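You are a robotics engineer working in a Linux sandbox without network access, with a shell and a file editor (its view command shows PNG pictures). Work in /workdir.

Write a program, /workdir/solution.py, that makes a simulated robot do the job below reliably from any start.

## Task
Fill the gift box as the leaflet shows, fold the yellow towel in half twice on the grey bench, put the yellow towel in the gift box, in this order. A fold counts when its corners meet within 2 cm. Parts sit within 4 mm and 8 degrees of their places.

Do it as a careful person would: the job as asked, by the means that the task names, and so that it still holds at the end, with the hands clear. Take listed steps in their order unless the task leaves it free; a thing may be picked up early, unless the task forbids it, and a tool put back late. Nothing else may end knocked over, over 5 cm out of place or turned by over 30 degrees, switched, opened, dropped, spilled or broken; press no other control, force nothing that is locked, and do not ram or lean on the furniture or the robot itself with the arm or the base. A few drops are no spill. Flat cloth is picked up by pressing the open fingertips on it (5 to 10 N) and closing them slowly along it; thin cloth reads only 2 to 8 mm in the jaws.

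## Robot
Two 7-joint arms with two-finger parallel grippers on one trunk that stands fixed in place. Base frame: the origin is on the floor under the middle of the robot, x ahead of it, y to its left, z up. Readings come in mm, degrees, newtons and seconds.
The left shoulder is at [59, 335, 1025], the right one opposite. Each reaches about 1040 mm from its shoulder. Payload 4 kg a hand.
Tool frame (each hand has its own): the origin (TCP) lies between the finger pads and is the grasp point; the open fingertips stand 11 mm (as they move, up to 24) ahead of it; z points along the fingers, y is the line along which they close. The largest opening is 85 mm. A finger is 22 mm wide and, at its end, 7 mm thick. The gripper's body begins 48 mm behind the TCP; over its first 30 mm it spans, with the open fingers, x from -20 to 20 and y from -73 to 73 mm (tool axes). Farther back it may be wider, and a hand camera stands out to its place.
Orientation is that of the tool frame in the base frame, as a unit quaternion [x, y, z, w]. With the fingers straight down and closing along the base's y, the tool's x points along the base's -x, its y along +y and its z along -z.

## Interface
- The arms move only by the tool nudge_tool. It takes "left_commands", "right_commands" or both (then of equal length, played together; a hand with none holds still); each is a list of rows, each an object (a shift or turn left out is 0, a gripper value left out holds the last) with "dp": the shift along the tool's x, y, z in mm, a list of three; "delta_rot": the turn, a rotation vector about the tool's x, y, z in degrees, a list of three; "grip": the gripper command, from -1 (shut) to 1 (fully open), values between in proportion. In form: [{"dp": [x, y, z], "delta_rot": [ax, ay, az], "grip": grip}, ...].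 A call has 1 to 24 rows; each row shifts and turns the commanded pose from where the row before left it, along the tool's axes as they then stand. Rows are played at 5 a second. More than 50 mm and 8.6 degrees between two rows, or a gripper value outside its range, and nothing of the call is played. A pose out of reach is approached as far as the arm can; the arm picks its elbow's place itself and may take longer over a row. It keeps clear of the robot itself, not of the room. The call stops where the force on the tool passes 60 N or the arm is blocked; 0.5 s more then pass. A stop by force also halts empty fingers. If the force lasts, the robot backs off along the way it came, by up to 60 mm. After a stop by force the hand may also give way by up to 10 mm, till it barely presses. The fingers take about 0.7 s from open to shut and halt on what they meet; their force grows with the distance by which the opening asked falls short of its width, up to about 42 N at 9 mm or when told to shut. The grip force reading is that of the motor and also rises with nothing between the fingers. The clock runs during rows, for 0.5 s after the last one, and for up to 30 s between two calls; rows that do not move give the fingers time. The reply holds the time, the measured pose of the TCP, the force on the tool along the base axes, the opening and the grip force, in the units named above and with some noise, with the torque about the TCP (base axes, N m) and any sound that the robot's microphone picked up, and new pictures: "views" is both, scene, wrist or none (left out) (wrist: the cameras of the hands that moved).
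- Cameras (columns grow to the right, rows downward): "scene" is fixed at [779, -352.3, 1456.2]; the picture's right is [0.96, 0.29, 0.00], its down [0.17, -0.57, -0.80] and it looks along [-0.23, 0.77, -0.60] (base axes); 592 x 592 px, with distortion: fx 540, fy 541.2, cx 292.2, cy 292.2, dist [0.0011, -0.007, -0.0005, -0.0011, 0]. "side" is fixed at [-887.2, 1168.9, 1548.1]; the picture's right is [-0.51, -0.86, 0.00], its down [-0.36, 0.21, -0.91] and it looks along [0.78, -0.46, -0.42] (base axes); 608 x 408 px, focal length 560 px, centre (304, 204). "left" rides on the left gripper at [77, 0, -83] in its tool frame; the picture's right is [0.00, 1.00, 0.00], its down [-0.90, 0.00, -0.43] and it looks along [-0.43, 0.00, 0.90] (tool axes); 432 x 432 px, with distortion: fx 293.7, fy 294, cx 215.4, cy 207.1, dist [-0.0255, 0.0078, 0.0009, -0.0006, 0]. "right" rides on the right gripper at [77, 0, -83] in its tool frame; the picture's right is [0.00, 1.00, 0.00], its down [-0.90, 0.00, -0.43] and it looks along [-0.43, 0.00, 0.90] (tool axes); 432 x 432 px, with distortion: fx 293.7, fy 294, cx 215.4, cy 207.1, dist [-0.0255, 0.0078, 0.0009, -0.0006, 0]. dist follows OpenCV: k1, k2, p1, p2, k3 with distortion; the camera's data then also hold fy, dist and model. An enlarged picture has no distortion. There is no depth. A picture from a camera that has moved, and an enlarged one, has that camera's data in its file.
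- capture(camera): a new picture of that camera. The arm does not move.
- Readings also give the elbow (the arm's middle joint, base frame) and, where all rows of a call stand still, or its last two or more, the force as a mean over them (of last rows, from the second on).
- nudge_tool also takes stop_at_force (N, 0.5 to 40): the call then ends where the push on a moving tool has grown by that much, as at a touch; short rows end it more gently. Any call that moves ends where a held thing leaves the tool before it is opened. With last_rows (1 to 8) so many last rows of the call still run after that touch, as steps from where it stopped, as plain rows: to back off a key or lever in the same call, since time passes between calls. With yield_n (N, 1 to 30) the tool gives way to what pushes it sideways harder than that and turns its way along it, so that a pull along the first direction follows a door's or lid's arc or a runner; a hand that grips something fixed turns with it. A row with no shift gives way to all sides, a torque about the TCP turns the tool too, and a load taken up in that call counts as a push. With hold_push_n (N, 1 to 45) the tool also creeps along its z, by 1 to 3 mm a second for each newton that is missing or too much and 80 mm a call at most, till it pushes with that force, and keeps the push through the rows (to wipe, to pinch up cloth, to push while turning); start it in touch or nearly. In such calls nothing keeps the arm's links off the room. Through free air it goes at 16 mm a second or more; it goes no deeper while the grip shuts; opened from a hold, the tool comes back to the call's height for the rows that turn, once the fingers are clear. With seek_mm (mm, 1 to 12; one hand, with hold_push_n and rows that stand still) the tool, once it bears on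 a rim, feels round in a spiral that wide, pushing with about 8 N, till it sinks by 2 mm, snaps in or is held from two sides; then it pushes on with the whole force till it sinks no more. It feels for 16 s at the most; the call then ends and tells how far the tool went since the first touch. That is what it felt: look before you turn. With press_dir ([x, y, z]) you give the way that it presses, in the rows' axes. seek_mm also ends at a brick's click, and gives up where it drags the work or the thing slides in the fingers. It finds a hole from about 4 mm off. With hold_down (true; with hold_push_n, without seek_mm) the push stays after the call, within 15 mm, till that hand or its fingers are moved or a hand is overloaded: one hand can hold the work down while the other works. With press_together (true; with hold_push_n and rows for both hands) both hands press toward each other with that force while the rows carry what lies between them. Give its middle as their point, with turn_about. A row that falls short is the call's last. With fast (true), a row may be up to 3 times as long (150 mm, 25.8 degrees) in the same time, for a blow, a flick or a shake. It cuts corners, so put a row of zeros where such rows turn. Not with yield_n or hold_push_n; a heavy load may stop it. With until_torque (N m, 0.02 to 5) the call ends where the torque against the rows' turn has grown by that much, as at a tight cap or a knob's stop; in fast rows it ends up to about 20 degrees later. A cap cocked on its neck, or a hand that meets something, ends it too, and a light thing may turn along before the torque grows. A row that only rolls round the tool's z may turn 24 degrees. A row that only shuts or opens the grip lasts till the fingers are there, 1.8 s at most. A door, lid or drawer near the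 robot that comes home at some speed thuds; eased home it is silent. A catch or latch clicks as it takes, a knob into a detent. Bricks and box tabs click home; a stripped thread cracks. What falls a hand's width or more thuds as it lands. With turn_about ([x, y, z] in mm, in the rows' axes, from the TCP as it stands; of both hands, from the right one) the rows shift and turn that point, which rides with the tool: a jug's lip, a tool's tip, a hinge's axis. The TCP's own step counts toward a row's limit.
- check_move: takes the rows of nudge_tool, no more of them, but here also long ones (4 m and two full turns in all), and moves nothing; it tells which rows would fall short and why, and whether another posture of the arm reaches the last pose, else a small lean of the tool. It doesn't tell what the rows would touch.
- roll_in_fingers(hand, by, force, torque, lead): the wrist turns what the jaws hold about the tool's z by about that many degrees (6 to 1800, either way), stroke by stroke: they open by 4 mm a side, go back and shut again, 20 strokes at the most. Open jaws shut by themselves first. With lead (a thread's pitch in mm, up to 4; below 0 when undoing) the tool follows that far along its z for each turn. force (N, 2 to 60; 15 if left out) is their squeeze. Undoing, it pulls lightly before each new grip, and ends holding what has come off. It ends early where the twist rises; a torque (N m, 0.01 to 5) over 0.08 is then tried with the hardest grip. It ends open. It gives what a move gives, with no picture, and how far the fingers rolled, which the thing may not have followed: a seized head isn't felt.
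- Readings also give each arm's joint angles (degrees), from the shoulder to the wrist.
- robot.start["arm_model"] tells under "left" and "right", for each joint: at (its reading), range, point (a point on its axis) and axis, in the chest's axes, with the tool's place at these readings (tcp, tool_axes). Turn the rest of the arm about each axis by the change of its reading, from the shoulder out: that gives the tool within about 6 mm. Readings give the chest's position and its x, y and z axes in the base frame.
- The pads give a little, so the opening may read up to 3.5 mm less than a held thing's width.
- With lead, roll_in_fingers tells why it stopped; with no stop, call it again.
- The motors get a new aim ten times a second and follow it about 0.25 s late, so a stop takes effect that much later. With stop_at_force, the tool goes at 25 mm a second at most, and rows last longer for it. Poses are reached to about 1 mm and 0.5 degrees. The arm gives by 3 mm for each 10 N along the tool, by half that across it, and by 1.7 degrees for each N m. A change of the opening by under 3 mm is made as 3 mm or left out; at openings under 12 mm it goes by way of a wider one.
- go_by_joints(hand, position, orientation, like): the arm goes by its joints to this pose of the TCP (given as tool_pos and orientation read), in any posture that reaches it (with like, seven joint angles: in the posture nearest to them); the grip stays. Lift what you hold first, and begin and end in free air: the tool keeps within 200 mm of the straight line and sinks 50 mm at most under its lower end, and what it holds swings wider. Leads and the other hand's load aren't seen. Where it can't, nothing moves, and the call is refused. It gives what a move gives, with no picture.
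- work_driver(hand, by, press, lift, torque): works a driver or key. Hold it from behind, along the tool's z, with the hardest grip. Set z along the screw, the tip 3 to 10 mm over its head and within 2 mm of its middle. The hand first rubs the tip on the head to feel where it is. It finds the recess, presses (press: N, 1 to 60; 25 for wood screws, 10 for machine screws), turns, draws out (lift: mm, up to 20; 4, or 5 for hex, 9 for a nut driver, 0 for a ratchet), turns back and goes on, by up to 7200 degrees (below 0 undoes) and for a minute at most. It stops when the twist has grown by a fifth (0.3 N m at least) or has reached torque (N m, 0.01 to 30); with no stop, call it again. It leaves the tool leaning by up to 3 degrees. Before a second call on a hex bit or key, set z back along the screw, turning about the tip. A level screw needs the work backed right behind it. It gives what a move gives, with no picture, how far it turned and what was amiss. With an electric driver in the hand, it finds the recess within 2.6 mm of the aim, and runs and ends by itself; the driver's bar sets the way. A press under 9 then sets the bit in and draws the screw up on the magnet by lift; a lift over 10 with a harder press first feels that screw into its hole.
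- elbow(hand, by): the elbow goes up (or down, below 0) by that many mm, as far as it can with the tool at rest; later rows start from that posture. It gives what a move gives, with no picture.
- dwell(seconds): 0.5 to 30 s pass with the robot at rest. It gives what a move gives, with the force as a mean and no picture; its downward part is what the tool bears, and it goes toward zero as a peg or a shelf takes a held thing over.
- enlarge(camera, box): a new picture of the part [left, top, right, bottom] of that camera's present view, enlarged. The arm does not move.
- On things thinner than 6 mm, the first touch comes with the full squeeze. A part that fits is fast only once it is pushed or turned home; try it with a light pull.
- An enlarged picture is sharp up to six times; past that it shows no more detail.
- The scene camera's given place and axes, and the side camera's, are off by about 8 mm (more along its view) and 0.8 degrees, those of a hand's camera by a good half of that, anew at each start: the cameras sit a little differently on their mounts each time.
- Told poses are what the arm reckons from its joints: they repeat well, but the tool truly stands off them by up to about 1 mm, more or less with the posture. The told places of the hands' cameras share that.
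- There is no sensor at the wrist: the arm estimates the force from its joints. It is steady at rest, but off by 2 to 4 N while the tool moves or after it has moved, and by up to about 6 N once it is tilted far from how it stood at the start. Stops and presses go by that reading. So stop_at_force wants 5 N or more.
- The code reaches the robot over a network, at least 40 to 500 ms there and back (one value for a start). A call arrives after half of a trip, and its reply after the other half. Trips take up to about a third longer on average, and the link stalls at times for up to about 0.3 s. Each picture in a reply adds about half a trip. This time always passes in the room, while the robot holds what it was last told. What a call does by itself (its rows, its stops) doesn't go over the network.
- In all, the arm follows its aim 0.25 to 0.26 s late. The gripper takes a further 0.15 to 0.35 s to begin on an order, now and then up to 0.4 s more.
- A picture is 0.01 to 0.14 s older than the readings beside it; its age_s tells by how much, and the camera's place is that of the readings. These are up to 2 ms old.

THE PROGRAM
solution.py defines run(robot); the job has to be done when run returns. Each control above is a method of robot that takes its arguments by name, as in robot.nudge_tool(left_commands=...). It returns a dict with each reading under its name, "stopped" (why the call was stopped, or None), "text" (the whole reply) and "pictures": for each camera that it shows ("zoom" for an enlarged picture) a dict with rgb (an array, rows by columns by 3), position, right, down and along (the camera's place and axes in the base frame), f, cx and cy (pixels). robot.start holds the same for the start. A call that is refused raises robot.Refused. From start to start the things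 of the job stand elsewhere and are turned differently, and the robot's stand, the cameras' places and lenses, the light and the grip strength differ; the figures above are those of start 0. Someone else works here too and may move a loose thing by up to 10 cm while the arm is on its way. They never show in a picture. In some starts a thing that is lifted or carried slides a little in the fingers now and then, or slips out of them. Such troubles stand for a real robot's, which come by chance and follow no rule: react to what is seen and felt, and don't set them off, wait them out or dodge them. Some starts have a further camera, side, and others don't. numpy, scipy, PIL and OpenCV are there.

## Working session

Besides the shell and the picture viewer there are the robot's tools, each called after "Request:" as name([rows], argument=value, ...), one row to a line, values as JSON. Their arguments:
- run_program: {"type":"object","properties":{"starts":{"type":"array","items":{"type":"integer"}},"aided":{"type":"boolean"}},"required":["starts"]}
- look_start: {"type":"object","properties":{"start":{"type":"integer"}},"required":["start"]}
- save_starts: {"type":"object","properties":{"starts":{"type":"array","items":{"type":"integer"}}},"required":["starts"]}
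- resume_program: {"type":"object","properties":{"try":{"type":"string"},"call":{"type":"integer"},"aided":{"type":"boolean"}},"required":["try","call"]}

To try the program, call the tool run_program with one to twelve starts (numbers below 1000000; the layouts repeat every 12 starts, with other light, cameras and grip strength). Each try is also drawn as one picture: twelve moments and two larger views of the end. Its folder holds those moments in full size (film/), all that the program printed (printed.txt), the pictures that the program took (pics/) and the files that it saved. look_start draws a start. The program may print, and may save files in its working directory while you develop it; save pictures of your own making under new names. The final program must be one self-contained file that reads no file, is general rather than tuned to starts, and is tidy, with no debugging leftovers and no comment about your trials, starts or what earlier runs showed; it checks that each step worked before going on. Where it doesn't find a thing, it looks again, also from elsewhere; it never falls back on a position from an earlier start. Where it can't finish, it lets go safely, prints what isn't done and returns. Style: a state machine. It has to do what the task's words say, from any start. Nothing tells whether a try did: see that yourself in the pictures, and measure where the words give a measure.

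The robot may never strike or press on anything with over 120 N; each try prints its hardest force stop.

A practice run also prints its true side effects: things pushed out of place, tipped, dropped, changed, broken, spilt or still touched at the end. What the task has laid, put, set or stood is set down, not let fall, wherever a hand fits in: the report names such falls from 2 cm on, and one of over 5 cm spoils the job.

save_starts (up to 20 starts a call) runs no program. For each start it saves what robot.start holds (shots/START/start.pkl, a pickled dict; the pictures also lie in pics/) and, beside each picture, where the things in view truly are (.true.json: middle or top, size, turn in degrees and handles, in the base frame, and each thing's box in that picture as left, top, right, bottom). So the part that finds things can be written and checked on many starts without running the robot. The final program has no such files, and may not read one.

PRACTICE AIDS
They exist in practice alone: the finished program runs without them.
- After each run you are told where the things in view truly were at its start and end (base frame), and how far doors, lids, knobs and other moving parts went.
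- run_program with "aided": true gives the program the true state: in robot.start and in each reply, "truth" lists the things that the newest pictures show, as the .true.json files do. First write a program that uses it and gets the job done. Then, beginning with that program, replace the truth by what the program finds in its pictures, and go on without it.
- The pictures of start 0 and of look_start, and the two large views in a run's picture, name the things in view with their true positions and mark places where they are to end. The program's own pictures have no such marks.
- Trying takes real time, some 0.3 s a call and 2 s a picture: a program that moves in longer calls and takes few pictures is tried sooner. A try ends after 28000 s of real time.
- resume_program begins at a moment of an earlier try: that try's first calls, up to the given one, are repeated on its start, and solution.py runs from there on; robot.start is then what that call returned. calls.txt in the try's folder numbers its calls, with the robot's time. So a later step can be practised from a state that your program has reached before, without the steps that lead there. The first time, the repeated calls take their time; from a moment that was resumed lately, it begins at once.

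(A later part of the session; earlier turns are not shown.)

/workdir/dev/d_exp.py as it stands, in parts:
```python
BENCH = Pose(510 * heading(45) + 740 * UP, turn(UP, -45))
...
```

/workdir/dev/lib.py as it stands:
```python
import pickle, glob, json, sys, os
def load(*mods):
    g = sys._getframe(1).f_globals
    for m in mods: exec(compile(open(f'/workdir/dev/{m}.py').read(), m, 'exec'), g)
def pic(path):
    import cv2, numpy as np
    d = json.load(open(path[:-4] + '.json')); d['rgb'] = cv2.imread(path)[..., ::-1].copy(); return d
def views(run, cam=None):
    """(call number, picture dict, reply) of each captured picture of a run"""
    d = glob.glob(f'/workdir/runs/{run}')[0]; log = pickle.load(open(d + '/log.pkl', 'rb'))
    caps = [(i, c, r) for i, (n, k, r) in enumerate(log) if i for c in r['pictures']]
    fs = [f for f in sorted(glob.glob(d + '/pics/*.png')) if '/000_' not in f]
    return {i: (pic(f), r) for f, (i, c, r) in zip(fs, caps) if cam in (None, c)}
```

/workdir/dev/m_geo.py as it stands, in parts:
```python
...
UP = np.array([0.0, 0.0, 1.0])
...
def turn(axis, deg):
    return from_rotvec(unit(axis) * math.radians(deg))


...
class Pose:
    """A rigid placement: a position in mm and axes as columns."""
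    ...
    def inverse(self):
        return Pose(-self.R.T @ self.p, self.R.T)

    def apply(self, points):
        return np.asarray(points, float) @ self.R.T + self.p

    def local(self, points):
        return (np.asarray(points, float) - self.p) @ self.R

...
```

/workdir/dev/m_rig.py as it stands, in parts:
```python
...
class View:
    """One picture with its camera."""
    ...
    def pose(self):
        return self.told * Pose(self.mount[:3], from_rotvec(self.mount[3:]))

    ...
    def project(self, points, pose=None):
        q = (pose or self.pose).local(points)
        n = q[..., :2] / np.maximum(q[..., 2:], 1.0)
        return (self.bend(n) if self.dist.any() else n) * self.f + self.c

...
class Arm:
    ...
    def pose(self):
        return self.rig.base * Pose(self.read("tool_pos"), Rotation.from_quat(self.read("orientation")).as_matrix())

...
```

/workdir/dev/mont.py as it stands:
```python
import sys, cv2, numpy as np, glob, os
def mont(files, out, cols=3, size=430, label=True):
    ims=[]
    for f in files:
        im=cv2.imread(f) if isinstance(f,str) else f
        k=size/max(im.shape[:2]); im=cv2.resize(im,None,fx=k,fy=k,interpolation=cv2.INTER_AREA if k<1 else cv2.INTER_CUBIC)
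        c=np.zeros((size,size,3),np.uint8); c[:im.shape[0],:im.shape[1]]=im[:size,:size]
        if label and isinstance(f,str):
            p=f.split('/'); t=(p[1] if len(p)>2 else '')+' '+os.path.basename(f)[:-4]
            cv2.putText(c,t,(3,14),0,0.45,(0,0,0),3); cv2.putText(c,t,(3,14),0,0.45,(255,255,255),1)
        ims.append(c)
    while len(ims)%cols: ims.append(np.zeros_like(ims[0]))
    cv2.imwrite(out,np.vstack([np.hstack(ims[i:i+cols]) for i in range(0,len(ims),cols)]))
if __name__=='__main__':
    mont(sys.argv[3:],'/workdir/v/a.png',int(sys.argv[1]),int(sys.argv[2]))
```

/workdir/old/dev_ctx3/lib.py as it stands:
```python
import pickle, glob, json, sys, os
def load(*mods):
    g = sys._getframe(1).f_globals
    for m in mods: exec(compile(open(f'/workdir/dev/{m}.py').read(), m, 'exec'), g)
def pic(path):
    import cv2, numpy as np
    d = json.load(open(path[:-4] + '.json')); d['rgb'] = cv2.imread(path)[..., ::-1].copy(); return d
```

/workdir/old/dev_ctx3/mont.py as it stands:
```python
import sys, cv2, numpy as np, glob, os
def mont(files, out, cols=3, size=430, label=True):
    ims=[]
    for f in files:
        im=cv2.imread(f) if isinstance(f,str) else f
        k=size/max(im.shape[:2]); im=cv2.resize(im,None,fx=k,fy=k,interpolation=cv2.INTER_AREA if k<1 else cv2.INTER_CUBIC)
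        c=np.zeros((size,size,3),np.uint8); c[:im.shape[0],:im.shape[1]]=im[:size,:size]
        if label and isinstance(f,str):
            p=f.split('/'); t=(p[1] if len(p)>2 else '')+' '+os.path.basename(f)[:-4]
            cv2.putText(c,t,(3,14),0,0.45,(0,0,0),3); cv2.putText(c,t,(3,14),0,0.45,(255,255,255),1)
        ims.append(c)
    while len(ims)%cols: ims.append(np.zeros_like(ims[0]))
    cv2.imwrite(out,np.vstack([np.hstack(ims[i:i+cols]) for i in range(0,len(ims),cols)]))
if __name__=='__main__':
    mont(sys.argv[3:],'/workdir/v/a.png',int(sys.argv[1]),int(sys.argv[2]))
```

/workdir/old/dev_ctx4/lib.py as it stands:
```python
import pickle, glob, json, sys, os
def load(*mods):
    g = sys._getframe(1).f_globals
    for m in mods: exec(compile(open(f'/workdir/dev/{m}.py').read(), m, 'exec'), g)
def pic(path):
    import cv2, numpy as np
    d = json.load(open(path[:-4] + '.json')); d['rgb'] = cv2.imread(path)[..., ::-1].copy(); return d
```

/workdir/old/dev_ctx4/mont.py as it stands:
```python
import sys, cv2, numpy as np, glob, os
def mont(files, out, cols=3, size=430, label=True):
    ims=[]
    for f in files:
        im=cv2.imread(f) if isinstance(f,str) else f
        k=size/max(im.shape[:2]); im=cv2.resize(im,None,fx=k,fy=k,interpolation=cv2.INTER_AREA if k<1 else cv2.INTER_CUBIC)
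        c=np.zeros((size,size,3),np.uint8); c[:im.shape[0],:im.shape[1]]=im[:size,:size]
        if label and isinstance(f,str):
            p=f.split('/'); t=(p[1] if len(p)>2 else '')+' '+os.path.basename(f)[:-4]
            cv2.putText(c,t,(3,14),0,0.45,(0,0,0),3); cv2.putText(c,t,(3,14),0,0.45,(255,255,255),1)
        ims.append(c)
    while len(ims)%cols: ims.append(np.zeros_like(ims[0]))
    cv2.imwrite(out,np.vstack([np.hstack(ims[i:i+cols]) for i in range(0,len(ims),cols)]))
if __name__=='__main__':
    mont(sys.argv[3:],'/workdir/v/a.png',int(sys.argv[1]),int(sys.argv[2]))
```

Request:
run_program(starts=[0,1,2,3,4,5,6,7,8,9,10,11], aided=true)

```text
start 0: the program ran to its end; ended at 41 s after 27 calls; force stops 0; side effects: none; picture: runs/029_start0/film.png
truly, at the start (base frame, mm): gift box middle [738.0, 257.0, 758.0], turned 33.0 degrees; orange souvenir cup middle [350.0, 728.0, 780.0], turned -128.0 degrees; green sticker roll middle [271.0, 662.0, 772.0], turned -164.0 degrees; purple pin box middle [140.0, 599.0, 755.0], turned -57.0 degrees; pink bead box middle [412.0, 661.0, 770.0], turned -128.0 degrees; red face paint stick middle [474.0, 711.0, 749.0], turned 45.0 degrees; blue face paint stick middle [225.0, 592.0, 784.0], turned 169.0 degrees; black face paint stick middle [307.0, 552.0, 775.0], turned -155.0 degrees; teal face paint stick middle [289.0, 747.0, 784.0], turned -62.0 degrees; yellow towel middle [533.0, 498.0, 769.0], its own corners [[469.0, 410.0, 744.0], [542.0, 488.0, 742.0], [575.0, 604.0, 756.0], [504.0, 439.0, 800.0]], 16% lying open; grey bench top [912.0, 361.0, 740.0], turned -45.0 degrees; gift box top [779.0, 284.0, 744.0], turned 33.0 degrees; keepsake board middle [308.0, 689.0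, 751.0], turned -45.0 degrees
truly, at the end (base frame, mm): gift box middle [738.0, 257.0, 758.0], turned 33.0 degrees; orange souvenir cup middle [350.0, 728.0, 780.0], turned -128.0 degrees; green sticker roll middle [271.0, 662.0, 772.0], turned -164.0 degrees; purple pin box middle [140.0, 599.0, 755.0], turned -57.0 degrees; pink bead box middle [412.0, 661.0, 770.0], turned -128.0 degrees; red face paint stick middle [474.0, 711.0, 749.0], turned 45.0 degrees; blue face paint stick middle [225.0, 592.0, 784.0], turned 169.0 degrees; black face paint stick middle [307.0, 552.0, 775.0], turned -155.0 degrees; teal face paint stick middle [289.0, 747.0, 784.0], turned -62.0 degrees; yellow towel middle [533.0, 498.0, 769.0], its own corners [[469.0, 410.0, 744.0], [542.0, 488.0, 742.0], [575.0, 604.0, 756.0], [504.0, 439.0, 800.0]], 16% lying open; grey bench top [912.0, 361.0, 740.0], turned -45.0 degrees; gift box top [779.0, 284.0, 744.0], turned 33.0 degrees; leaflet middle [872.0, 589.0, 873.0], turned -47.0 degrees

start 1: the program ran to its end; ended at 52 s after 27 calls; force stops 0; side effects: none; picture: runs/029_start1/film.png
truly, at the start (base frame, mm): gift box middle [783.0, 183.0, 758.0], turned -46.0 degrees; orange souvenir cup middle [462.0, 789.0, 760.0], turned -38.0 degrees; green sticker roll middle [330.0, 659.0, 772.0], turned 119.0 degrees; purple pin box middle [298.0, 603.0, 774.0], turned 140.0 degrees; pink bead box middle [378.0, 694.0, 779.0], turned -62.0 degrees; red face paint stick middle [367.0, 776.0, 775.0], turned -134.0 degrees; blue face paint stick middle [188.0, 590.0, 775.0], turned 135.0 degrees; black face paint stick middle [373.0, 600.0, 784.0], turned -135.0 degrees; teal face paint stick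 middle [290.0, 468.0, 775.0], turned -145.0 degrees; yellow towel middle [572.0, 416.0, 771.0], its own corners [[503.0, 330.0, 743.0], [582.0, 407.0, 743.0], [622.0, 511.0, 753.0], [535.0, 372.0, 808.0]], 17% lying open; grey bench top [948.0, 325.0, 740.0], turned -45.0 degrees; gift box top [817.0, 148.0, 744.0], turned -46.0 degrees; keepsake board middle [343.0, 633.0, 751.0], turned -45.0 degrees; leaflet middle [766.0, 615.0, 873.0], turned -48.0 degrees
truly, at the end (base frame, mm): gift box middle [783.0, 183.0, 758.0], turned -46.0 degrees; orange souvenir cup middle [462.0, 789.0, 760.0], turned -38.0 degrees; green sticker roll middle [330.0, 659.0, 772.0], turned 119.0 degrees; purple pin box middle [298.0, 603.0, 774.0], turned 140.0 degrees; pink bead box middle [378.0, 694.0, 779.0], turned -62.0 degrees; red face paint stick middle [367.0, 776.0, 775.0], turned -134.0 degrees; blue face paint stick middle [188.0, 590.0, 775.0], turned 135.0 degrees; black face paint stick middle [373.0, 600.0, 784.0], turned -135.0 degrees; teal face paint stick middle [290.0, 468.0, 775.0], turned -145.0 degrees; yellow towel middle [572.0, 416.0, 771.0], its own corners [[503.0, 330.0, 743.0], [582.0, 407.0, 743.0], [622.0, 511.0, 753.0], [535.0, 372.0, 808.0]], 17% lying open; grey bench top [948.0, 325.0, 740.0], turned -45.0 degrees; gift box top [817.0, 148.0, 744.0], turned -46.0 degrees; leaflet middle [766.0, 615.0, 873.0], turned -48.0 degrees

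start 2: the program ran to its end; ended at 44 s after 27 calls; force stops 0; side effects: none; picture: runs/029_start2/film.png
truly, at the start (base frame, mm): gift box middle [726.0, 254.0, 758.0], turned 129.0 degrees; orange souvenir cup middle [340.0, 811.0, 780.0], turned -152.0 degrees; green sticker roll middle [185.0, 694.0, 772.0], turned 125.0 degrees; purple pin box middle [248.0, 555.0, 769.0], turned 113.0 degrees; pink bead box middle [271.0, 752.0, 779.0], turned -45.0 degrees; red face paint stick middle [354.0, 644.0, 749.0], turned 43.0 degrees; blue face paint stick middle [132.0, 625.0, 775.0], turned -73.0 degrees; black face paint stick middle [427.0, 757.0, 775.0], turned -8.0 degrees; teal face paint stick middle [285.0, 607.0, 775.0], turned 165.0 degrees; yellow towel middle [484.0, 528.0, 771.0], its own corners [[417.0, 439.0, 744.0], [492.0, 521.0, 742.0], [531.0, 625.0, 753.0], [457.0, 489.0, 812.0]], 17% lying open; grey bench top [877.0, 396.0, 740.0], turned -45.0 degrees; gift box top [695.0, 292.0, 744.0], turned 129.0 degrees
truly, at the end (base frame, mm): gift box middle [726.0, 254.0, 758.0], turned 129.0 degrees; orange souvenir cup middle [340.0, 811.0, 780.0], turned -152.0 degrees; green sticker roll middle [185.0, 694.0, 772.0], turned 125.0 degrees; purple pin box middle [248.0, 555.0, 769.0], turned 113.0 degrees; pink bead box middle [271.0, 752.0, 779.0], turned -45.0 degrees; red face paint stick middle [354.0, 644.0, 749.0], turned 43.0 degrees; blue face paint stick middle [132.0, 625.0, 775.0], turned -73.0 degrees; black face paint stick middle [427.0, 757.0, 775.0], turned -8.0 degrees; teal face paint stick middle [285.0, 607.0, 775.0], turned 165.0 degrees; yellow towel middle [484.0, 528.0, 771.0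], its own corners [[417.0, 439.0, 744.0], [492.0, 521.0, 742.0], [531.0, 625.0, 753.0], [457.0, 489.0, 812.0]], 17% lying open; grey bench top [877.0, 396.0, 740.0], turned -45.0 degrees; gift box top [695.0, 292.0, 744.0], turned 129.0 degrees; leaflet middle [726.0, 694.0, 873.0], turned -45.0 degrees

start 3: the program ran to its end; ended at 47 s after 27 calls; force stops 0; side effects: none; picture: runs/029_start3/film.png
truly, at the start (base frame, mm): gift box middle [767.0, 231.0, 758.0], turned 21.0 degrees; orange souvenir cup middle [382.0, 762.0, 780.0], turned 92.0 degrees; green sticker roll middle [293.0, 640.0, 772.0], turned 46.0 degrees; purple pin box middle [236.0, 613.0, 774.0], turned -42.0 degrees; pink bead box middle [419.0, 670.0, 779.0], turned -33.0 degrees; red face paint stick middle [259.0, 506.0, 775.0], turned -33.0 degrees; blue face paint stick middle [201.0, 679.0, 775.0], turned 160.0 degrees; black face paint stick middle [353.0, 682.0, 784.0], turned 58.0 degrees; teal face paint stick middle [209.0, 550.0, 775.0], turned -56.0 degrees; yellow towel middle [539.0, 490.0, 762.0], its own corners [[467.0, 407.0, 743.0], [553.0, 472.0, 743.0], [599.0, 587.0, 743.0], [392.0, 437.0, 743.0]], 29% lying open; grey bench top [912.0, 361.0, 740.0], turned -45.0 degrees; gift box top [813.0, 248.0, 744.0], turned 21.0 degrees; keepsake board middle [330.0, 666.0, 751.0], turned -42.0 degrees
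truly, at the end (base frame, mm): gift box middle [767.0, 231.0, 758.0], turned 21.0 degrees; orange souvenir cup middle [382.0, 762.0, 780.0], turned 92.0 degrees; green sticker roll middle [293.0, 640.0, 772.0], turned 46.0 degrees; purple pin box middle [236.0, 613.0, 774.0], turned -42.0 degrees; pink bead box middle [419.0, 670.0, 779.0], turned -33.0 degrees; red face paint stick middle [259.0, 506.0, 775.0], turned -33.0 degrees; blue face paint stick middle [201.0, 679.0, 775.0], turned 160.0 degrees; black face paint stick middle [353.0, 682.0, 784.0], turned 58.0 degrees; teal face paint stick middle [209.0, 550.0, 775.0], turned -56.0 degrees; yellow towel middle [539.0, 490.0, 762.0], its own corners [[467.0, 407.0, 743.0], [553.0, 472.0, 743.0], [599.0, 587.0, 743.0], [392.0, 437.0, 743.0]], 29% lying open; grey bench top [912.0, 361.0, 740.0], turned -45.0 degrees; gift box top [813.0, 248.0, 744.0], turned 21.0 degrees; leaflet middle [786.0, 657.0, 873.0], turned -46.0 degrees

start 4: the program ran to its end; ended at 42 s after 27 calls; force stops 0; side effects: none; picture: runs/029_start4/film.png
truly, at the start (base frame, mm): gift box middle [690.0, 309.0, 758.0], turned 63.0 degrees; orange souvenir cup middle [318.0, 799.0, 780.0], turned -45.0 degrees; green sticker roll middle [223.0, 704.0, 772.0], turned -45.0 degrees; purple pin box middle [136.0, 590.0, 760.0], turned 75.0 degrees; pink bead box middle [247.0, 764.0, 779.0], turned -54.0 degrees; red face paint stick middle [335.0, 738.0, 784.0], turned 172.0 degrees; blue face paint stick middle [193.0, 564.0, 775.0], turned -151.0 degrees; black face paint stick middle [321.0, 867.0, 775.0], turned 73.0 degrees; teal face paint stick middle [276.0, 564.0, 749.0], turned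 -138.0 degrees; yellow towel middle [493.0, 473.0, 771.0], its own corners [[428.0, 383.0, 743.0], [502.0, 464.0, 743.0], [536.0, 571.0, 750.0], [463.0, 427.0, 811.0]], 17% lying open; grey bench top [877.0, 396.0, 740.0], turned -45.0 degrees; gift box top [712.0, 352.0, 744.0], turned 63.0 degrees; keepsake board middle [272.0, 704.0, 751.0], turned -45.0 degrees
truly, at the end (base frame, mm): gift box middle [690.0, 309.0, 758.0], turned 63.0 degrees; orange souvenir cup middle [318.0, 799.0, 780.0], turned -45.0 degrees; green sticker roll middle [223.0, 704.0, 772.0], turned -45.0 degrees; purple pin box middle [136.0, 590.0, 760.0], turned 75.0 degrees; pink bead box middle [247.0, 764.0, 779.0], turned -54.0 degrees; red face paint stick middle [335.0, 738.0, 784.0], turned 172.0 degrees; blue face paint stick middle [193.0, 564.0, 775.0], turned -151.0 degrees; black face paint stick middle [321.0, 867.0, 775.0], turned 73.0 degrees; teal face paint stick middle [276.0, 564.0, 749.0], turned -138.0 degrees; yellow towel middle [493.0, 473.0, 771.0], its own corners [[428.0, 383.0, 743.0], [502.0, 464.0, 743.0], [536.0, 571.0, 750.0], [463.0, 427.0, 811.0]], 17% lying open; grey bench top [877.0, 396.0, 740.0], turned -45.0 degrees; gift box top [712.0, 352.0, 744.0], turned 63.0 degrees; leaflet middle [720.0, 724.0, 873.0], turned -47.0 degrees

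start 5: the program ran to its end; ended at 43 s after 27 calls; force stops 0; side effects: none; picture: runs/029_start5/film.png
truly, at the start (base frame, mm): gift box middle [774.0, 241.0, 758.0], turned 144.0 degrees; orange souvenir cup middle [335.0, 862.0, 760.0], turned 52.0 degrees; green sticker roll middle [252.0, 726.0, 772.0], turned -12.0 degrees; purple pin box middle [291.0, 532.0, 765.0], turned 38.0 degrees; pink bead box middle [393.0, 779.0, 779.0], turned 42.0 degrees; red face paint stick middle [262.0, 569.0, 784.0], turned 147.0 degrees; blue face paint stick middle [204.0, 655.0, 784.0], turned -140.0 degrees; black face paint stick middle [310.0, 677.0, 784.0], turned -172.0 degrees; teal face paint stick middle [282.0, 649.0, 784.0], turned 12.0 degrees; yellow towel middle [596.0, 437.0, 770.0], its own corners [[531.0, 349.0, 744.0], [603.0, 428.0, 742.0], [640.0, 538.0, 753.0], [564.0, 382.0, 802.0]], 17% lying open; grey bench top [912.0, 361.0, 740.0], turned -45.0 degrees; gift box top [735.0, 270.0, 744.0], turned 144.0 degrees; keepsake board middle [320.0, 703.0, 751.0], turned -49.0 degrees
truly, at the end (base frame, mm): gift box middle [774.0, 241.0, 758.0], turned 144.0 degrees; orange souvenir cup middle [335.0, 862.0, 760.0], turned 52.0 degrees; green sticker roll middle [252.0, 726.0, 772.0], turned -12.0 degrees; purple pin box middle [291.0, 532.0, 765.0], turned 38.0 degrees; pink bead box middle [393.0, 779.0, 779.0], turned 42.0 degrees; red face paint stick middle [262.0, 569.0, 784.0], turned 147.0 degrees; blue face paint stick middle [204.0, 655.0, 784.0], turned -140.0 degrees; black face paint stick middle [310.0, 677.0, 784.0], turned -172.0 degrees; teal face paint stick middle [282.0, 649.0, 784.0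], turned 12.0 degrees; yellow towel middle [596.0, 437.0, 770.0], its own corners [[531.0, 349.0, 744.0], [603.0, 428.0, 742.0], [640.0, 538.0, 753.0], [564.0, 382.0, 802.0]], 17% lying open; grey bench top [912.0, 361.0, 740.0], turned -45.0 degrees; gift box top [735.0, 270.0, 744.0], turned 144.0 degrees; leaflet middle [810.0, 646.0, 873.0], turned -37.0 degrees

start 6: the program ran to its end; ended at 49 s after 27 calls; force stops 0; side effects: none; picture: runs/029_start6/film.png
truly, at the start (base frame, mm): gift box middle [789.0, 216.0, 758.0], turned -25.0 degrees; orange souvenir cup middle [339.0, 776.0, 780.0], turned -46.0 degrees; green sticker roll middle [250.0, 517.0, 769.0], turned -98.0 degrees; purple pin box middle [160.0, 648.0, 769.0], turned 123.0 degrees; pink bead box middle [252.0, 732.0, 770.0], turned -144.0 degrees; red face paint stick middle [354.0, 596.0, 775.0], turned -43.0 degrees; blue face paint stick middle [387.0, 803.0, 775.0], turned 23.0 degrees; black face paint stick middle [206.0, 610.0, 784.0], turned 1.0 degrees; teal face paint stick middle [270.0, 652.0, 784.0], turned 172.0 degrees; yellow towel middle [574.0, 469.0, 771.0], its own corners [[502.0, 385.0, 743.0], [583.0, 461.0, 742.0], [628.0, 563.0, 753.0], [544.0, 427.0, 815.0]], 17% lying open; grey bench top [912.0, 361.0, 740.0], turned -45.0 degrees; gift box top [833.0, 195.0, 744.0], turned -25.0 degrees; keepsake board middle [308.0, 668.0, 751.0], turned -45.0 degrees
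truly, at the end (base frame, mm): gift box middle [789.0, 216.0, 758.0], turned -25.0 degrees; orange souvenir cup middle [339.0, 776.0, 780.0], turned -46.0 degrees; green sticker roll middle [250.0, 517.0, 769.0], turned -98.0 degrees; purple pin box middle [160.0, 648.0, 769.0], turned 123.0 degrees; pink bead box middle [252.0, 732.0, 770.0], turned -144.0 degrees; red face paint stick middle [354.0, 596.0, 775.0], turned -43.0 degrees; blue face paint stick middle [387.0, 803.0, 775.0], turned 23.0 degrees; black face paint stick middle [206.0, 610.0, 784.0], turned 1.0 degrees; teal face paint stick middle [270.0, 652.0, 784.0], turned 172.0 degrees; yellow towel middle [574.0, 469.0, 771.0], its own corners [[502.0, 385.0, 743.0], [583.0, 461.0, 742.0], [628.0, 563.0, 753.0], [544.0, 427.0, 815.0]], 17% lying open; grey bench top [912.0, 361.0, 740.0], turned -45.0 degrees; gift box top [833.0, 195.0, 744.0], turned -25.0 degrees; leaflet middle [789.0, 671.0, 873.0], turned -45.0 degrees

start 7: the program ran to its end; ended at 48 s after 27 calls; force stops 0; side effects: none; picture: runs/029_start7/film.png
truly, at the start (base frame, mm): gift box middle [801.0, 200.0, 758.0], turned 21.0 degrees; orange souvenir cup middle [403.0, 741.0, 780.0], turned 19.0 degrees; green sticker roll middle [260.0, 683.0, 772.0], turned 124.0 degrees; purple pin box middle [241.0, 570.0, 774.0], turned 32.0 degrees; pink bead box middle [266.0, 771.0, 762.0], turned -60.0 degrees; red face paint stick middle [342.0, 694.0, 784.0], turned 150.0 degrees; blue face paint stick middle [366.0, 618.0, 784.0], turned 99.0 degrees; black face paint stick middle [458.0, 719.0, 784.0], turned 56.0 degrees; teal face paint stick middle [319.0, 797.0, 775.0], turned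 48.0 degrees; yellow towel middle [573.0, 432.0, 770.0], its own corners [[514.0, 338.0, 743.0], [583.0, 424.0, 742.0], [613.0, 537.0, 754.0], [545.0, 387.0, 810.0]], 17% lying open; grey bench top [912.0, 361.0, 740.0], turned -45.0 degrees; gift box top [846.0, 217.0, 744.0], turned 21.0 degrees; keepsake board middle [326.0, 662.0, 751.0], turned -41.0 degrees
truly, at the end (base frame, mm): gift box middle [801.0, 200.0, 758.0], turned 21.0 degrees; orange souvenir cup middle [403.0, 741.0, 780.0], turned 19.0 degrees; green sticker roll middle [260.0, 683.0, 772.0], turned 124.0 degrees; purple pin box middle [241.0, 570.0, 774.0], turned 32.0 degrees; pink bead box middle [266.0, 771.0, 762.0], turned -60.0 degrees; red face paint stick middle [342.0, 694.0, 784.0], turned 150.0 degrees; blue face paint stick middle [366.0, 618.0, 784.0], turned 99.0 degrees; black face paint stick middle [458.0, 719.0, 784.0], turned 56.0 degrees; teal face paint stick middle [319.0, 797.0, 775.0], turned 48.0 degrees; yellow towel middle [573.0, 432.0, 770.0], its own corners [[514.0, 338.0, 743.0], [583.0, 424.0, 742.0], [613.0, 537.0, 754.0], [545.0, 387.0, 810.0]], 17% lying open; grey bench top [912.0, 361.0, 740.0], turned -45.0 degrees; gift box top [846.0, 217.0, 744.0], turned 21.0 degrees; leaflet middle [811.0, 645.0, 873.0], turned -44.0 degrees

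start 8: the program ran to its end; ended at 44 s after 27 calls; force stops 0; side effects: none; picture: runs/029_start8/film.png
truly, at the start (base frame, mm): gift box middle [751.0, 259.0, 758.0], turned -46.0 degrees; orange souvenir cup middle [234.0, 788.0, 780.0], turned 53.0 degrees; green sticker roll middle [223.0, 612.0, 767.0], turned -132.0 degrees; purple pin box middle [62.0, 738.0, 755.0], turned 28.0 degrees; pink bead box middle [412.0, 775.0, 750.0], turned -128.0 degrees; red face paint stick middle [292.0, 803.0, 784.0], turned -46.0 degrees; blue face paint stick middle [151.0, 659.0, 784.0], turned -165.0 degrees; black face paint stick middle [273.0, 844.0, 784.0], turned 166.0 degrees; teal face paint stick middle [165.0, 761.0, 784.0], turned 3.0 degrees; yellow towel middle [505.0, 584.0, 770.0], its own corners [[443.0, 493.0, 743.0], [511.0, 575.0, 742.0], [542.0, 687.0, 759.0], [481.0, 528.0, 803.0]], 17% lying open; grey bench top [841.0, 431.0, 740.0], turned -45.0 degrees; gift box top [785.0, 223.0, 744.0], turned -46.0 degrees; keepsake board middle [232.0, 744.0, 751.0], turned -45.0 degrees
truly, at the end (base frame, mm): gift box middle [751.0, 259.0, 758.0], turned -46.0 degrees; orange souvenir cup middle [234.0, 788.0, 780.0], turned 53.0 degrees; green sticker roll middle [223.0, 612.0, 767.0], turned -132.0 degrees; purple pin box middle [62.0, 738.0, 755.0], turned 28.0 degrees; pink bead box middle [412.0, 775.0, 750.0], turned -128.0 degrees; red face paint stick middle [292.0, 803.0, 784.0], turned -46.0 degrees; blue face paint stick middle [151.0, 659.0, 784.0], turned -165.0 degrees; black face paint stick middle [273.0, 844.0, 784.0], turned 166.0 degrees; teal face paint stick middle [165.0, 761.0, 784.0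], turned 3.0 degrees; yellow towel middle [505.0, 584.0, 770.0], its own corners [[443.0, 493.0, 743.0], [511.0, 575.0, 742.0], [542.0, 687.0, 759.0], [481.0, 528.0, 803.0]], 17% lying open; grey bench top [841.0, 431.0, 740.0], turned -45.0 degrees; gift box top [785.0, 223.0, 744.0], turned -46.0 degrees; leaflet middle [762.0, 661.0, 873.0], turned -49.0 degrees

start 9: the program ran to its end; ended at 50 s after 27 calls; force stops 0; side effects: none; picture: runs/029_start9/film.png
truly, at the start (base frame, mm): gift box middle [772.0, 237.0, 758.0], turned 106.0 degrees; orange souvenir cup middle [342.0, 820.0, 760.0], turned 36.0 degrees; green sticker roll middle [325.0, 662.0, 772.0], turned -30.0 degrees; purple pin box middle [260.0, 511.0, 760.0], turned 68.0 degrees; pink bead box middle [186.0, 641.0, 750.0], turned 77.0 degrees; red face paint stick middle [322.0, 498.0, 775.0], turned -33.0 degrees; blue face paint stick middle [445.0, 617.0, 775.0], turned -22.0 degrees; black face paint stick middle [476.0, 648.0, 775.0], turned 98.0 degrees; teal face paint stick middle [441.0, 729.0, 784.0], turned 140.0 degrees; yellow towel middle [574.0, 446.0, 762.0], its own corners [[506.0, 364.0, 743.0], [589.0, 430.0, 743.0], [626.0, 549.0, 743.0], [438.0, 376.0, 743.0]], 28% lying open; grey bench top [948.0, 325.0, 740.0], turned -45.0 degrees; gift box top [758.0, 284.0, 744.0], turned 106.0 degrees; keepsake board middle [359.0, 660.0, 751.0], turned -45.0 degrees; leaflet middle [823.0, 632.0, 873.0], turned -43.0 degrees
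truly, at the end (base frame, mm): gift box middle [772.0, 237.0, 758.0], turned 106.0 degrees; orange souvenir cup middle [342.0, 820.0, 760.0], turned 36.0 degrees; green sticker roll middle [325.0, 662.0, 772.0], turned -30.0 degrees; purple pin box middle [260.0, 511.0, 760.0], turned 68.0 degrees; pink bead box middle [186.0, 641.0, 750.0], turned 77.0 degrees; red face paint stick middle [322.0, 498.0, 775.0], turned -33.0 degrees; blue face paint stick middle [445.0, 617.0, 775.0], turned -22.0 degrees; black face paint stick middle [476.0, 648.0, 775.0], turned 98.0 degrees; teal face paint stick middle [441.0, 729.0, 784.0], turned 140.0 degrees; yellow towel middle [574.0, 446.0, 762.0], its own corners [[506.0, 364.0, 743.0], [589.0, 430.0, 743.0], [626.0, 549.0, 743.0], [438.0, 376.0, 743.0]], 28% lying open; grey bench top [948.0, 325.0, 740.0], turned -45.0 degrees; gift box top [758.0, 284.0, 744.0], turned 106.0 degrees; leaflet middle [823.0, 632.0, 873.0], turned -43.0 degrees

start 10: the program ran to its end; ended at 47 s after 27 calls; force stops 0; side effects: none; picture: runs/029_start10/film.png
truly, at the start (base frame, mm): gift box middle [808.0, 240.0, 758.0], turned 45.0 degrees; orange souvenir cup middle [256.0, 867.0, 760.0], turned 40.0 degrees; green sticker roll middle [230.0, 715.0, 772.0], turned -43.0 degrees; purple pin box middle [277.0, 582.0, 769.0], turned -12.0 degrees; pink bead box middle [276.0, 765.0, 779.0], turned -43.0 degrees; red face paint stick middle [233.0, 647.0, 784.0], turned 26.0 degrees; blue face paint stick middle [314.0, 684.0, 784.0], turned 42.0 degrees; black face paint stick middle [279.0, 480.0, 775.0], turned 17.0 degrees; teal face paint stick middle [139.0, 621.0, 775.0], turned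 68.0 degrees; yellow towel middle [487.0, 526.0, 766.0], its own corners [[408.0, 451.0, 743.0], [499.0, 510.0, 743.0], [544.0, 625.0, 743.0], [431.0, 536.0, 803.0]], 23% lying open; grey bench top [877.0, 396.0, 740.0], turned -45.0 degrees; gift box top [843.0, 275.0, 744.0], turned 45.0 degrees; keepsake board middle [279.0, 717.0, 751.0], turned -43.0 degrees
truly, at the end (base frame, mm): gift box middle [808.0, 240.0, 758.0], turned 45.0 degrees; orange souvenir cup middle [256.0, 867.0, 760.0], turned 40.0 degrees; green sticker roll middle [230.0, 715.0, 772.0], turned -43.0 degrees; purple pin box middle [277.0, 582.0, 769.0], turned -12.0 degrees; pink bead box middle [276.0, 765.0, 779.0], turned -43.0 degrees; red face paint stick middle [233.0, 647.0, 784.0], turned 26.0 degrees; blue face paint stick middle [314.0, 684.0, 784.0], turned 42.0 degrees; black face paint stick middle [279.0, 480.0, 775.0], turned 17.0 degrees; teal face paint stick middle [139.0, 621.0, 775.0], turned 68.0 degrees; yellow towel middle [487.0, 526.0, 766.0], its own corners [[408.0, 451.0, 743.0], [499.0, 510.0, 743.0], [544.0, 625.0, 743.0], [431.0, 536.0, 803.0]], 23% lying open; grey bench top [877.0, 396.0, 740.0], turned -45.0 degrees; gift box top [843.0, 275.0, 744.0], turned 45.0 degrees; leaflet middle [753.0, 679.0, 873.0], turned -43.0 degrees

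start 11: the program ran to its end; ended at 45 s after 27 calls; force stops 0; side effects: none; picture: runs/029_start11/film.png
truly, at the start (base frame, mm): gift box middle [779.0, 220.0, 758.0], turned -64.0 degrees; orange souvenir cup middle [392.0, 849.0, 760.0], turned -36.0 degrees; green sticker roll middle [289.0, 659.0, 772.0], turned 95.0 degrees; purple pin box middle [184.0, 628.0, 774.0], turned 23.0 degrees; pink bead box middle [306.0, 739.0, 779.0], turned 66.0 degrees; red face paint stick middle [282.0, 524.0, 775.0], turned 168.0 degrees; blue face paint stick middle [227.0, 738.0, 749.0], turned -135.0 degrees; black face paint stick middle [339.0, 587.0, 775.0], turned 5.0 degrees; teal face paint stick middle [198.0, 572.0, 775.0], turned -67.0 degrees; yellow towel middle [626.0, 504.0, 764.0], its own corners [[586.0, 402.0, 743.0], [643.0, 500.0, 743.0], [635.0, 616.0, 743.0], [537.0, 401.0, 743.0]], 26% lying open; grey bench top [912.0, 361.0, 740.0], turned -45.0 degrees; gift box top [801.0, 176.0, 744.0], turned -64.0 degrees; keepsake board middle [308.0, 668.0, 751.0], turned -45.0 degrees
truly, at the end (base frame, mm): gift box middle [779.0, 220.0, 758.0], turned -64.0 degrees; orange souvenir cup middle [392.0, 849.0, 760.0], turned -36.0 degrees; green sticker roll middle [289.0, 659.0, 772.0], turned 95.0 degrees; purple pin box middle [184.0, 628.0, 774.0], turned 23.0 degrees; pink bead box middle [306.0, 739.0, 779.0], turned 66.0 degrees; red face paint stick middle [282.0, 524.0, 775.0], turned 168.0 degrees; blue face paint stick middle [227.0, 738.0, 749.0], turned -135.0 degrees; black face paint stick middle [339.0, 587.0, 775.0], turned 5.0 degrees; teal face paint stick middle [198.0, 572.0, 775.0],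 turned -67.0 degrees; yellow towel middle [626.0, 504.0, 764.0], its own corners [[586.0, 402.0, 743.0], [643.0, 500.0, 743.0], [635.0, 616.0, 743.0], [537.0, 401.0, 743.0]], 26% lying open; grey bench top [912.0, 361.0, 740.0], turned -45.0 degrees; gift box top [801.0, 176.0, 744.0], turned -64.0 degrees; leaflet middle [815.0, 628.0, 873.0], turned -48.0 degrees
```

```bash
cd /workdir; ls runs/029_start0/pics | grep png; grep -c Trou runs/029*/log.txt | tr '\n' ' '; python3 dev/mont.py 4 480 $(ls runs/029_start0/pics/*.png | grep -v /000_)
```

```text
000_left.png
000_right.png
000_scene.png
000_side.png
005_left.png
007_left.png
010_left.png
012_left.png
015_left.png
017_left.png
018_zoom.png
021_left.png
022_zoom.png
023_zoom.png
024_zoom.png
026_left.png
029_left.png
031_left.png
032_zoom.png
runs/029_start0/log.txt:0 runs/029_start1/log.txt:0 runs/029_start10/log.txt:0 runs/029_start11/log.txt:0 runs/029_start2/log.txt:0 runs/029_start3/log.txt:0 runs/029_start4/log.txt:0 runs/029_start5/log.txt:0 runs/029_start6/log.txt:0 runs/029_start7/log.txt:0 runs/029_start8/log.txt:0 runs/029_start9/log.txt:0 
```

View /workdir/v/a.png

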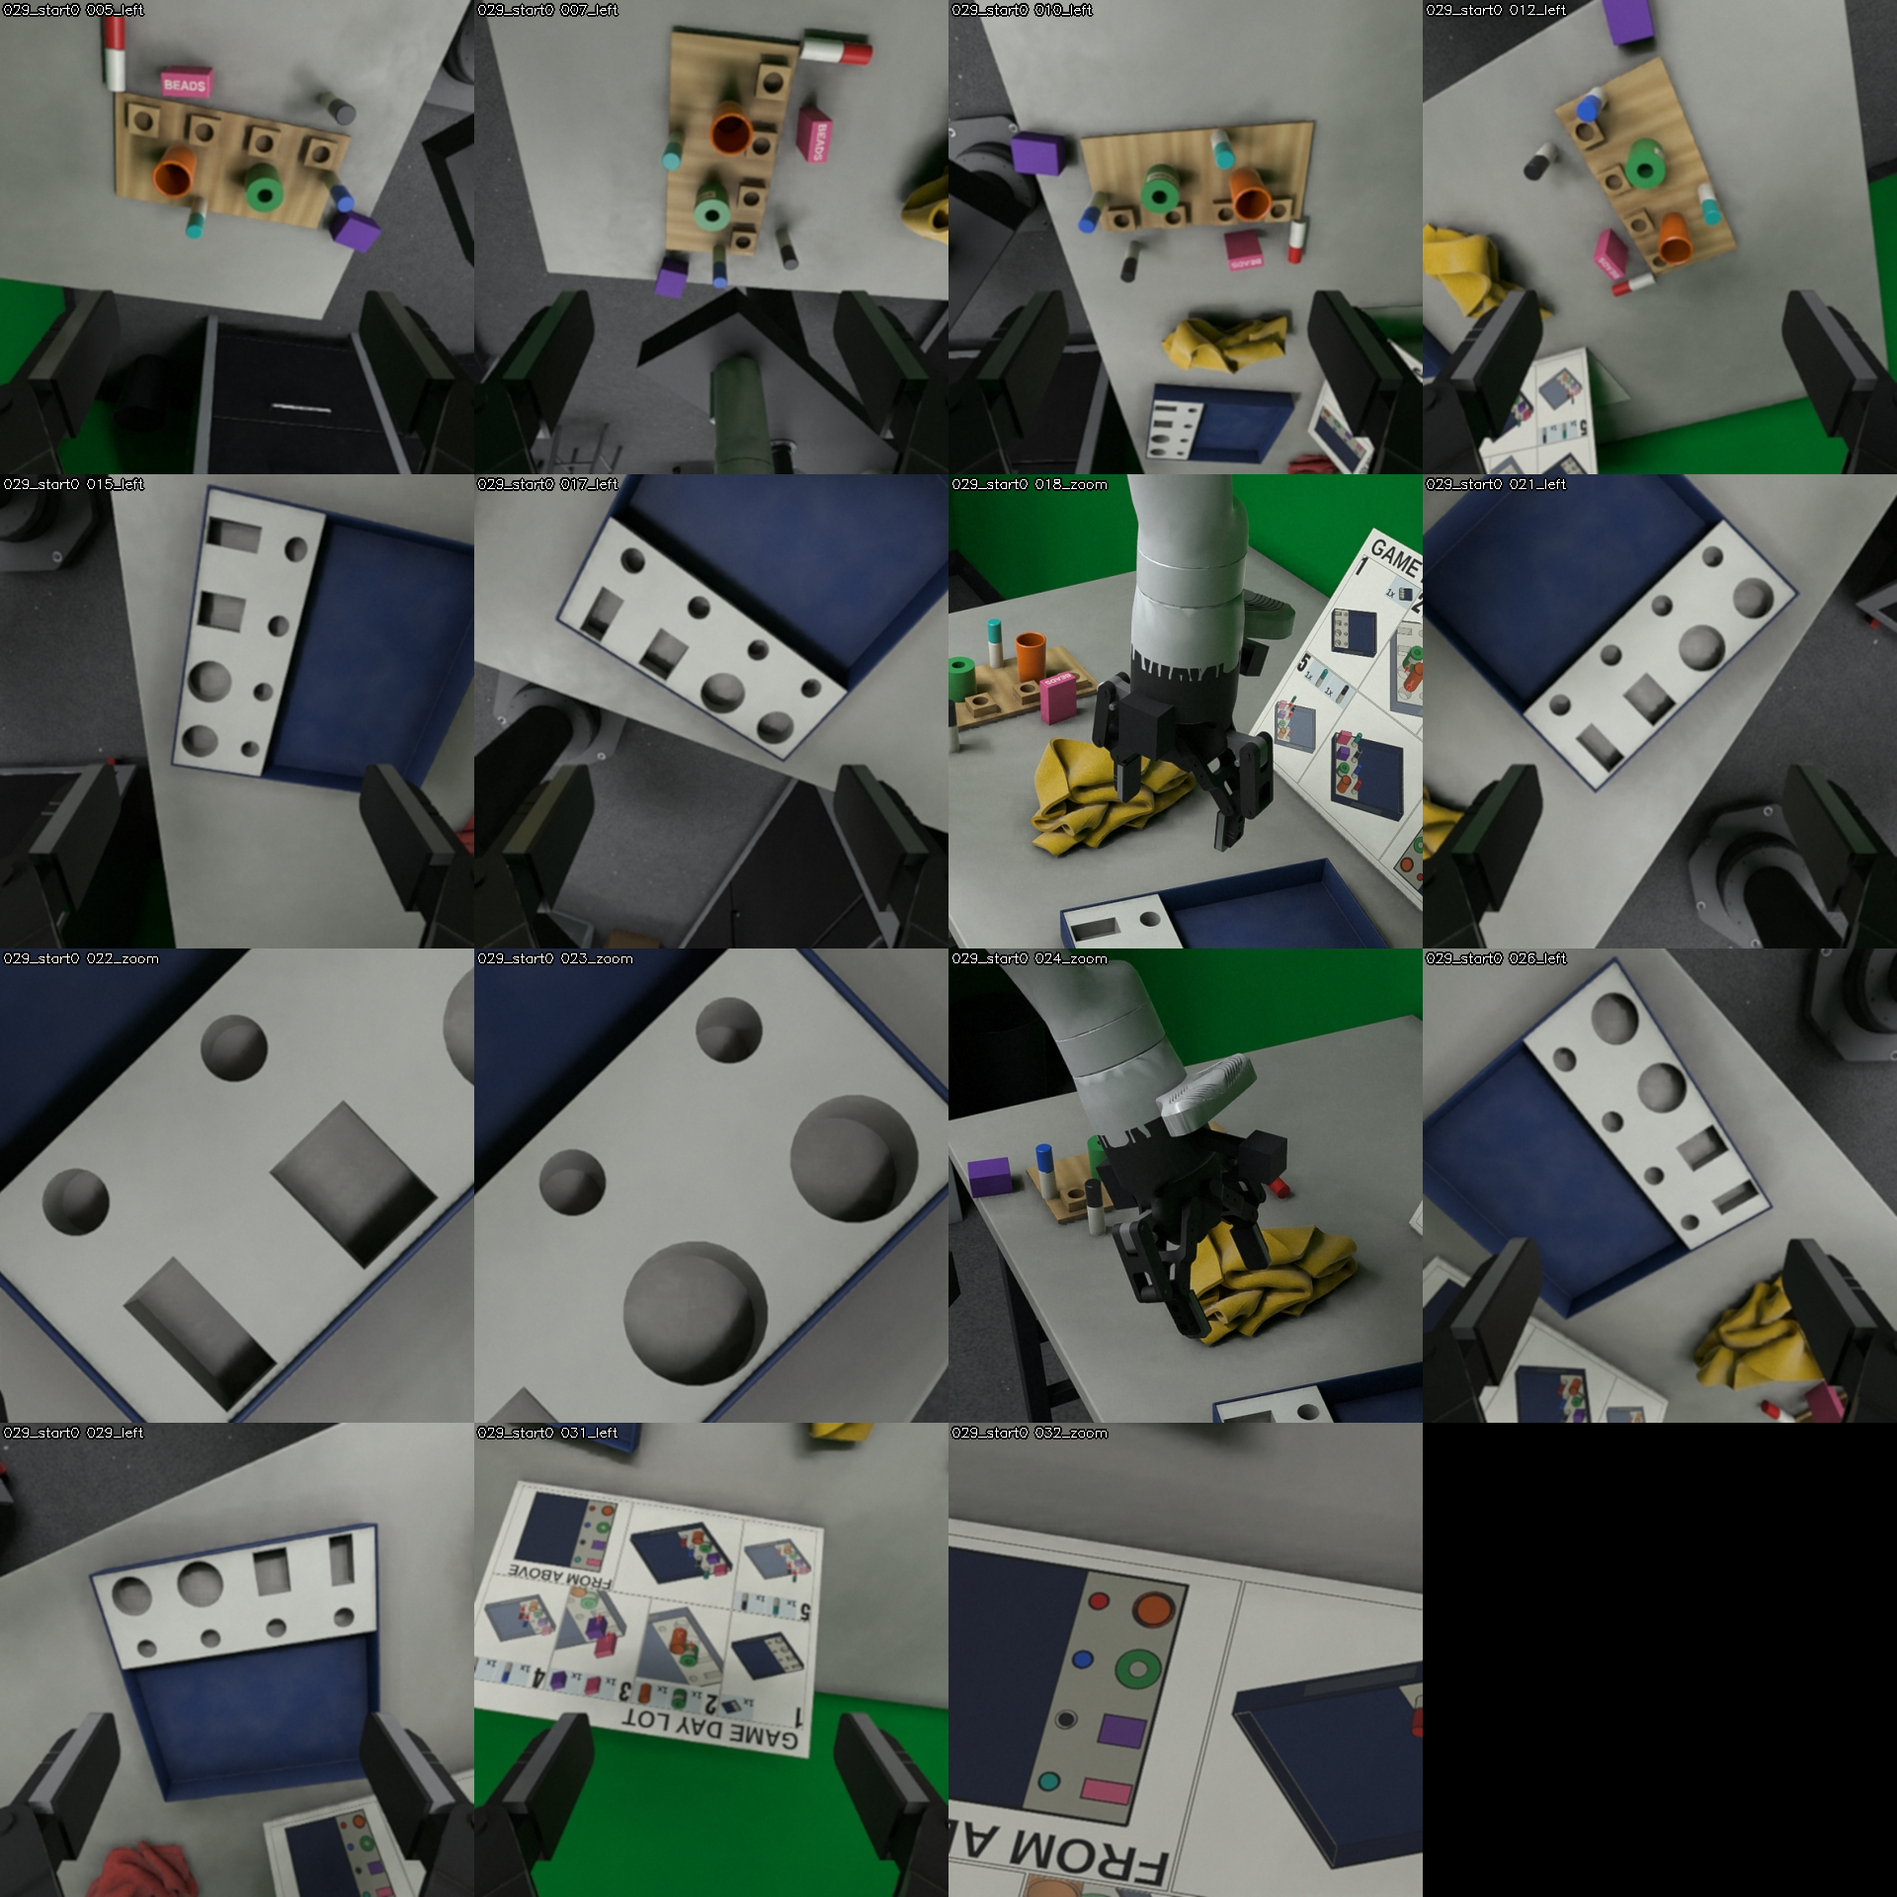

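```bash
cd /workdir; cat > dev/t_g.py <<'E'
from lib import *
load('m_geo','d_exp'); from mont import mont
base=BENCH.inverse()
ims=[]
for s in range(12):
    V=views(f'029_start{s}'); ks=sorted(V)
    p,r=V[ks[-2]]; v=View(p,'left',base,np.zeros(6)); t=[t for t in r['truth'] if t['name']=='leaflet'][0]
    P=base*Pose(t['centre'],turn(UP,t['yaw'])); tl=math.atan2(265,193)
    u,w=np.meshgrid(np.arange(-215,215,1.),np.arange(165,-165,-1.))
    X=P.apply(np.stack([u,w*math.cos(tl),w*math.sin(tl)],-1)); px=v.project(X).astype(np.float32)
    ims.append(cv2.remap(v.rgb[...,::-1].copy(),px[...,0],px[...,1],cv2.INTER_CUBIC))
cv2.imwrite('/workdir/v/a.png',np.vstack([np.hstack(ims[i:i+4]) for i in (0,4,8)]))
ims=[]
for s,i in ((0,6),(0,10),(3,6),(3,10),(10,6),(10,10)):
    V=views(f'029_start{s}'); ks=sorted(V); p,r=V[ks[i]]; v=View(p,'scene',base,np.zeros(6))
    T=base*Pose(r['left_tool_pos'],Rotation.from_quat(r['left_orientation']).as_matrix())
    im=cv2.resize(v.rgb[...,::-1],None,fx=1,fy=1); im=(255*(im/255.)**0.55).astype(np.uint8)
    def line(a,b,c): cv2.line(im,*[tuple(int(q) for q in v.project(T.apply(np.array(x,float)))) for x in (a,b)],c,1)
    for z in (0,-50,-100,-150,-200): line([-100,0,z],[100,0,z],(0,0,255)); 
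    for x in (-100,-50,0,50,100): line([x,0,0],[x,0,-200],(0,255,255) if x>0 else (255,255,0))
    line([0,-42,11],[0,42,11],(0,255,0)); ims.append(im); print(im.shape, T.local(v.pose.p).round())
mont(ims,'/workdir/v/b.png',3,600)
E
cd dev; python3 t_g.py
```

```text
Traceback (most recent call last):
  File "/workdir/dev/t_g.py", line 7, in <module>
    p,r=V[ks[-2]]; v=View(p,'left',base,np.zeros(6)); t=[t for t in r['truth'] if t['name']=='leaflet'][0]
                     ^^^^
NameError: name 'View' is not defined. Did you mean: 'views'?
```

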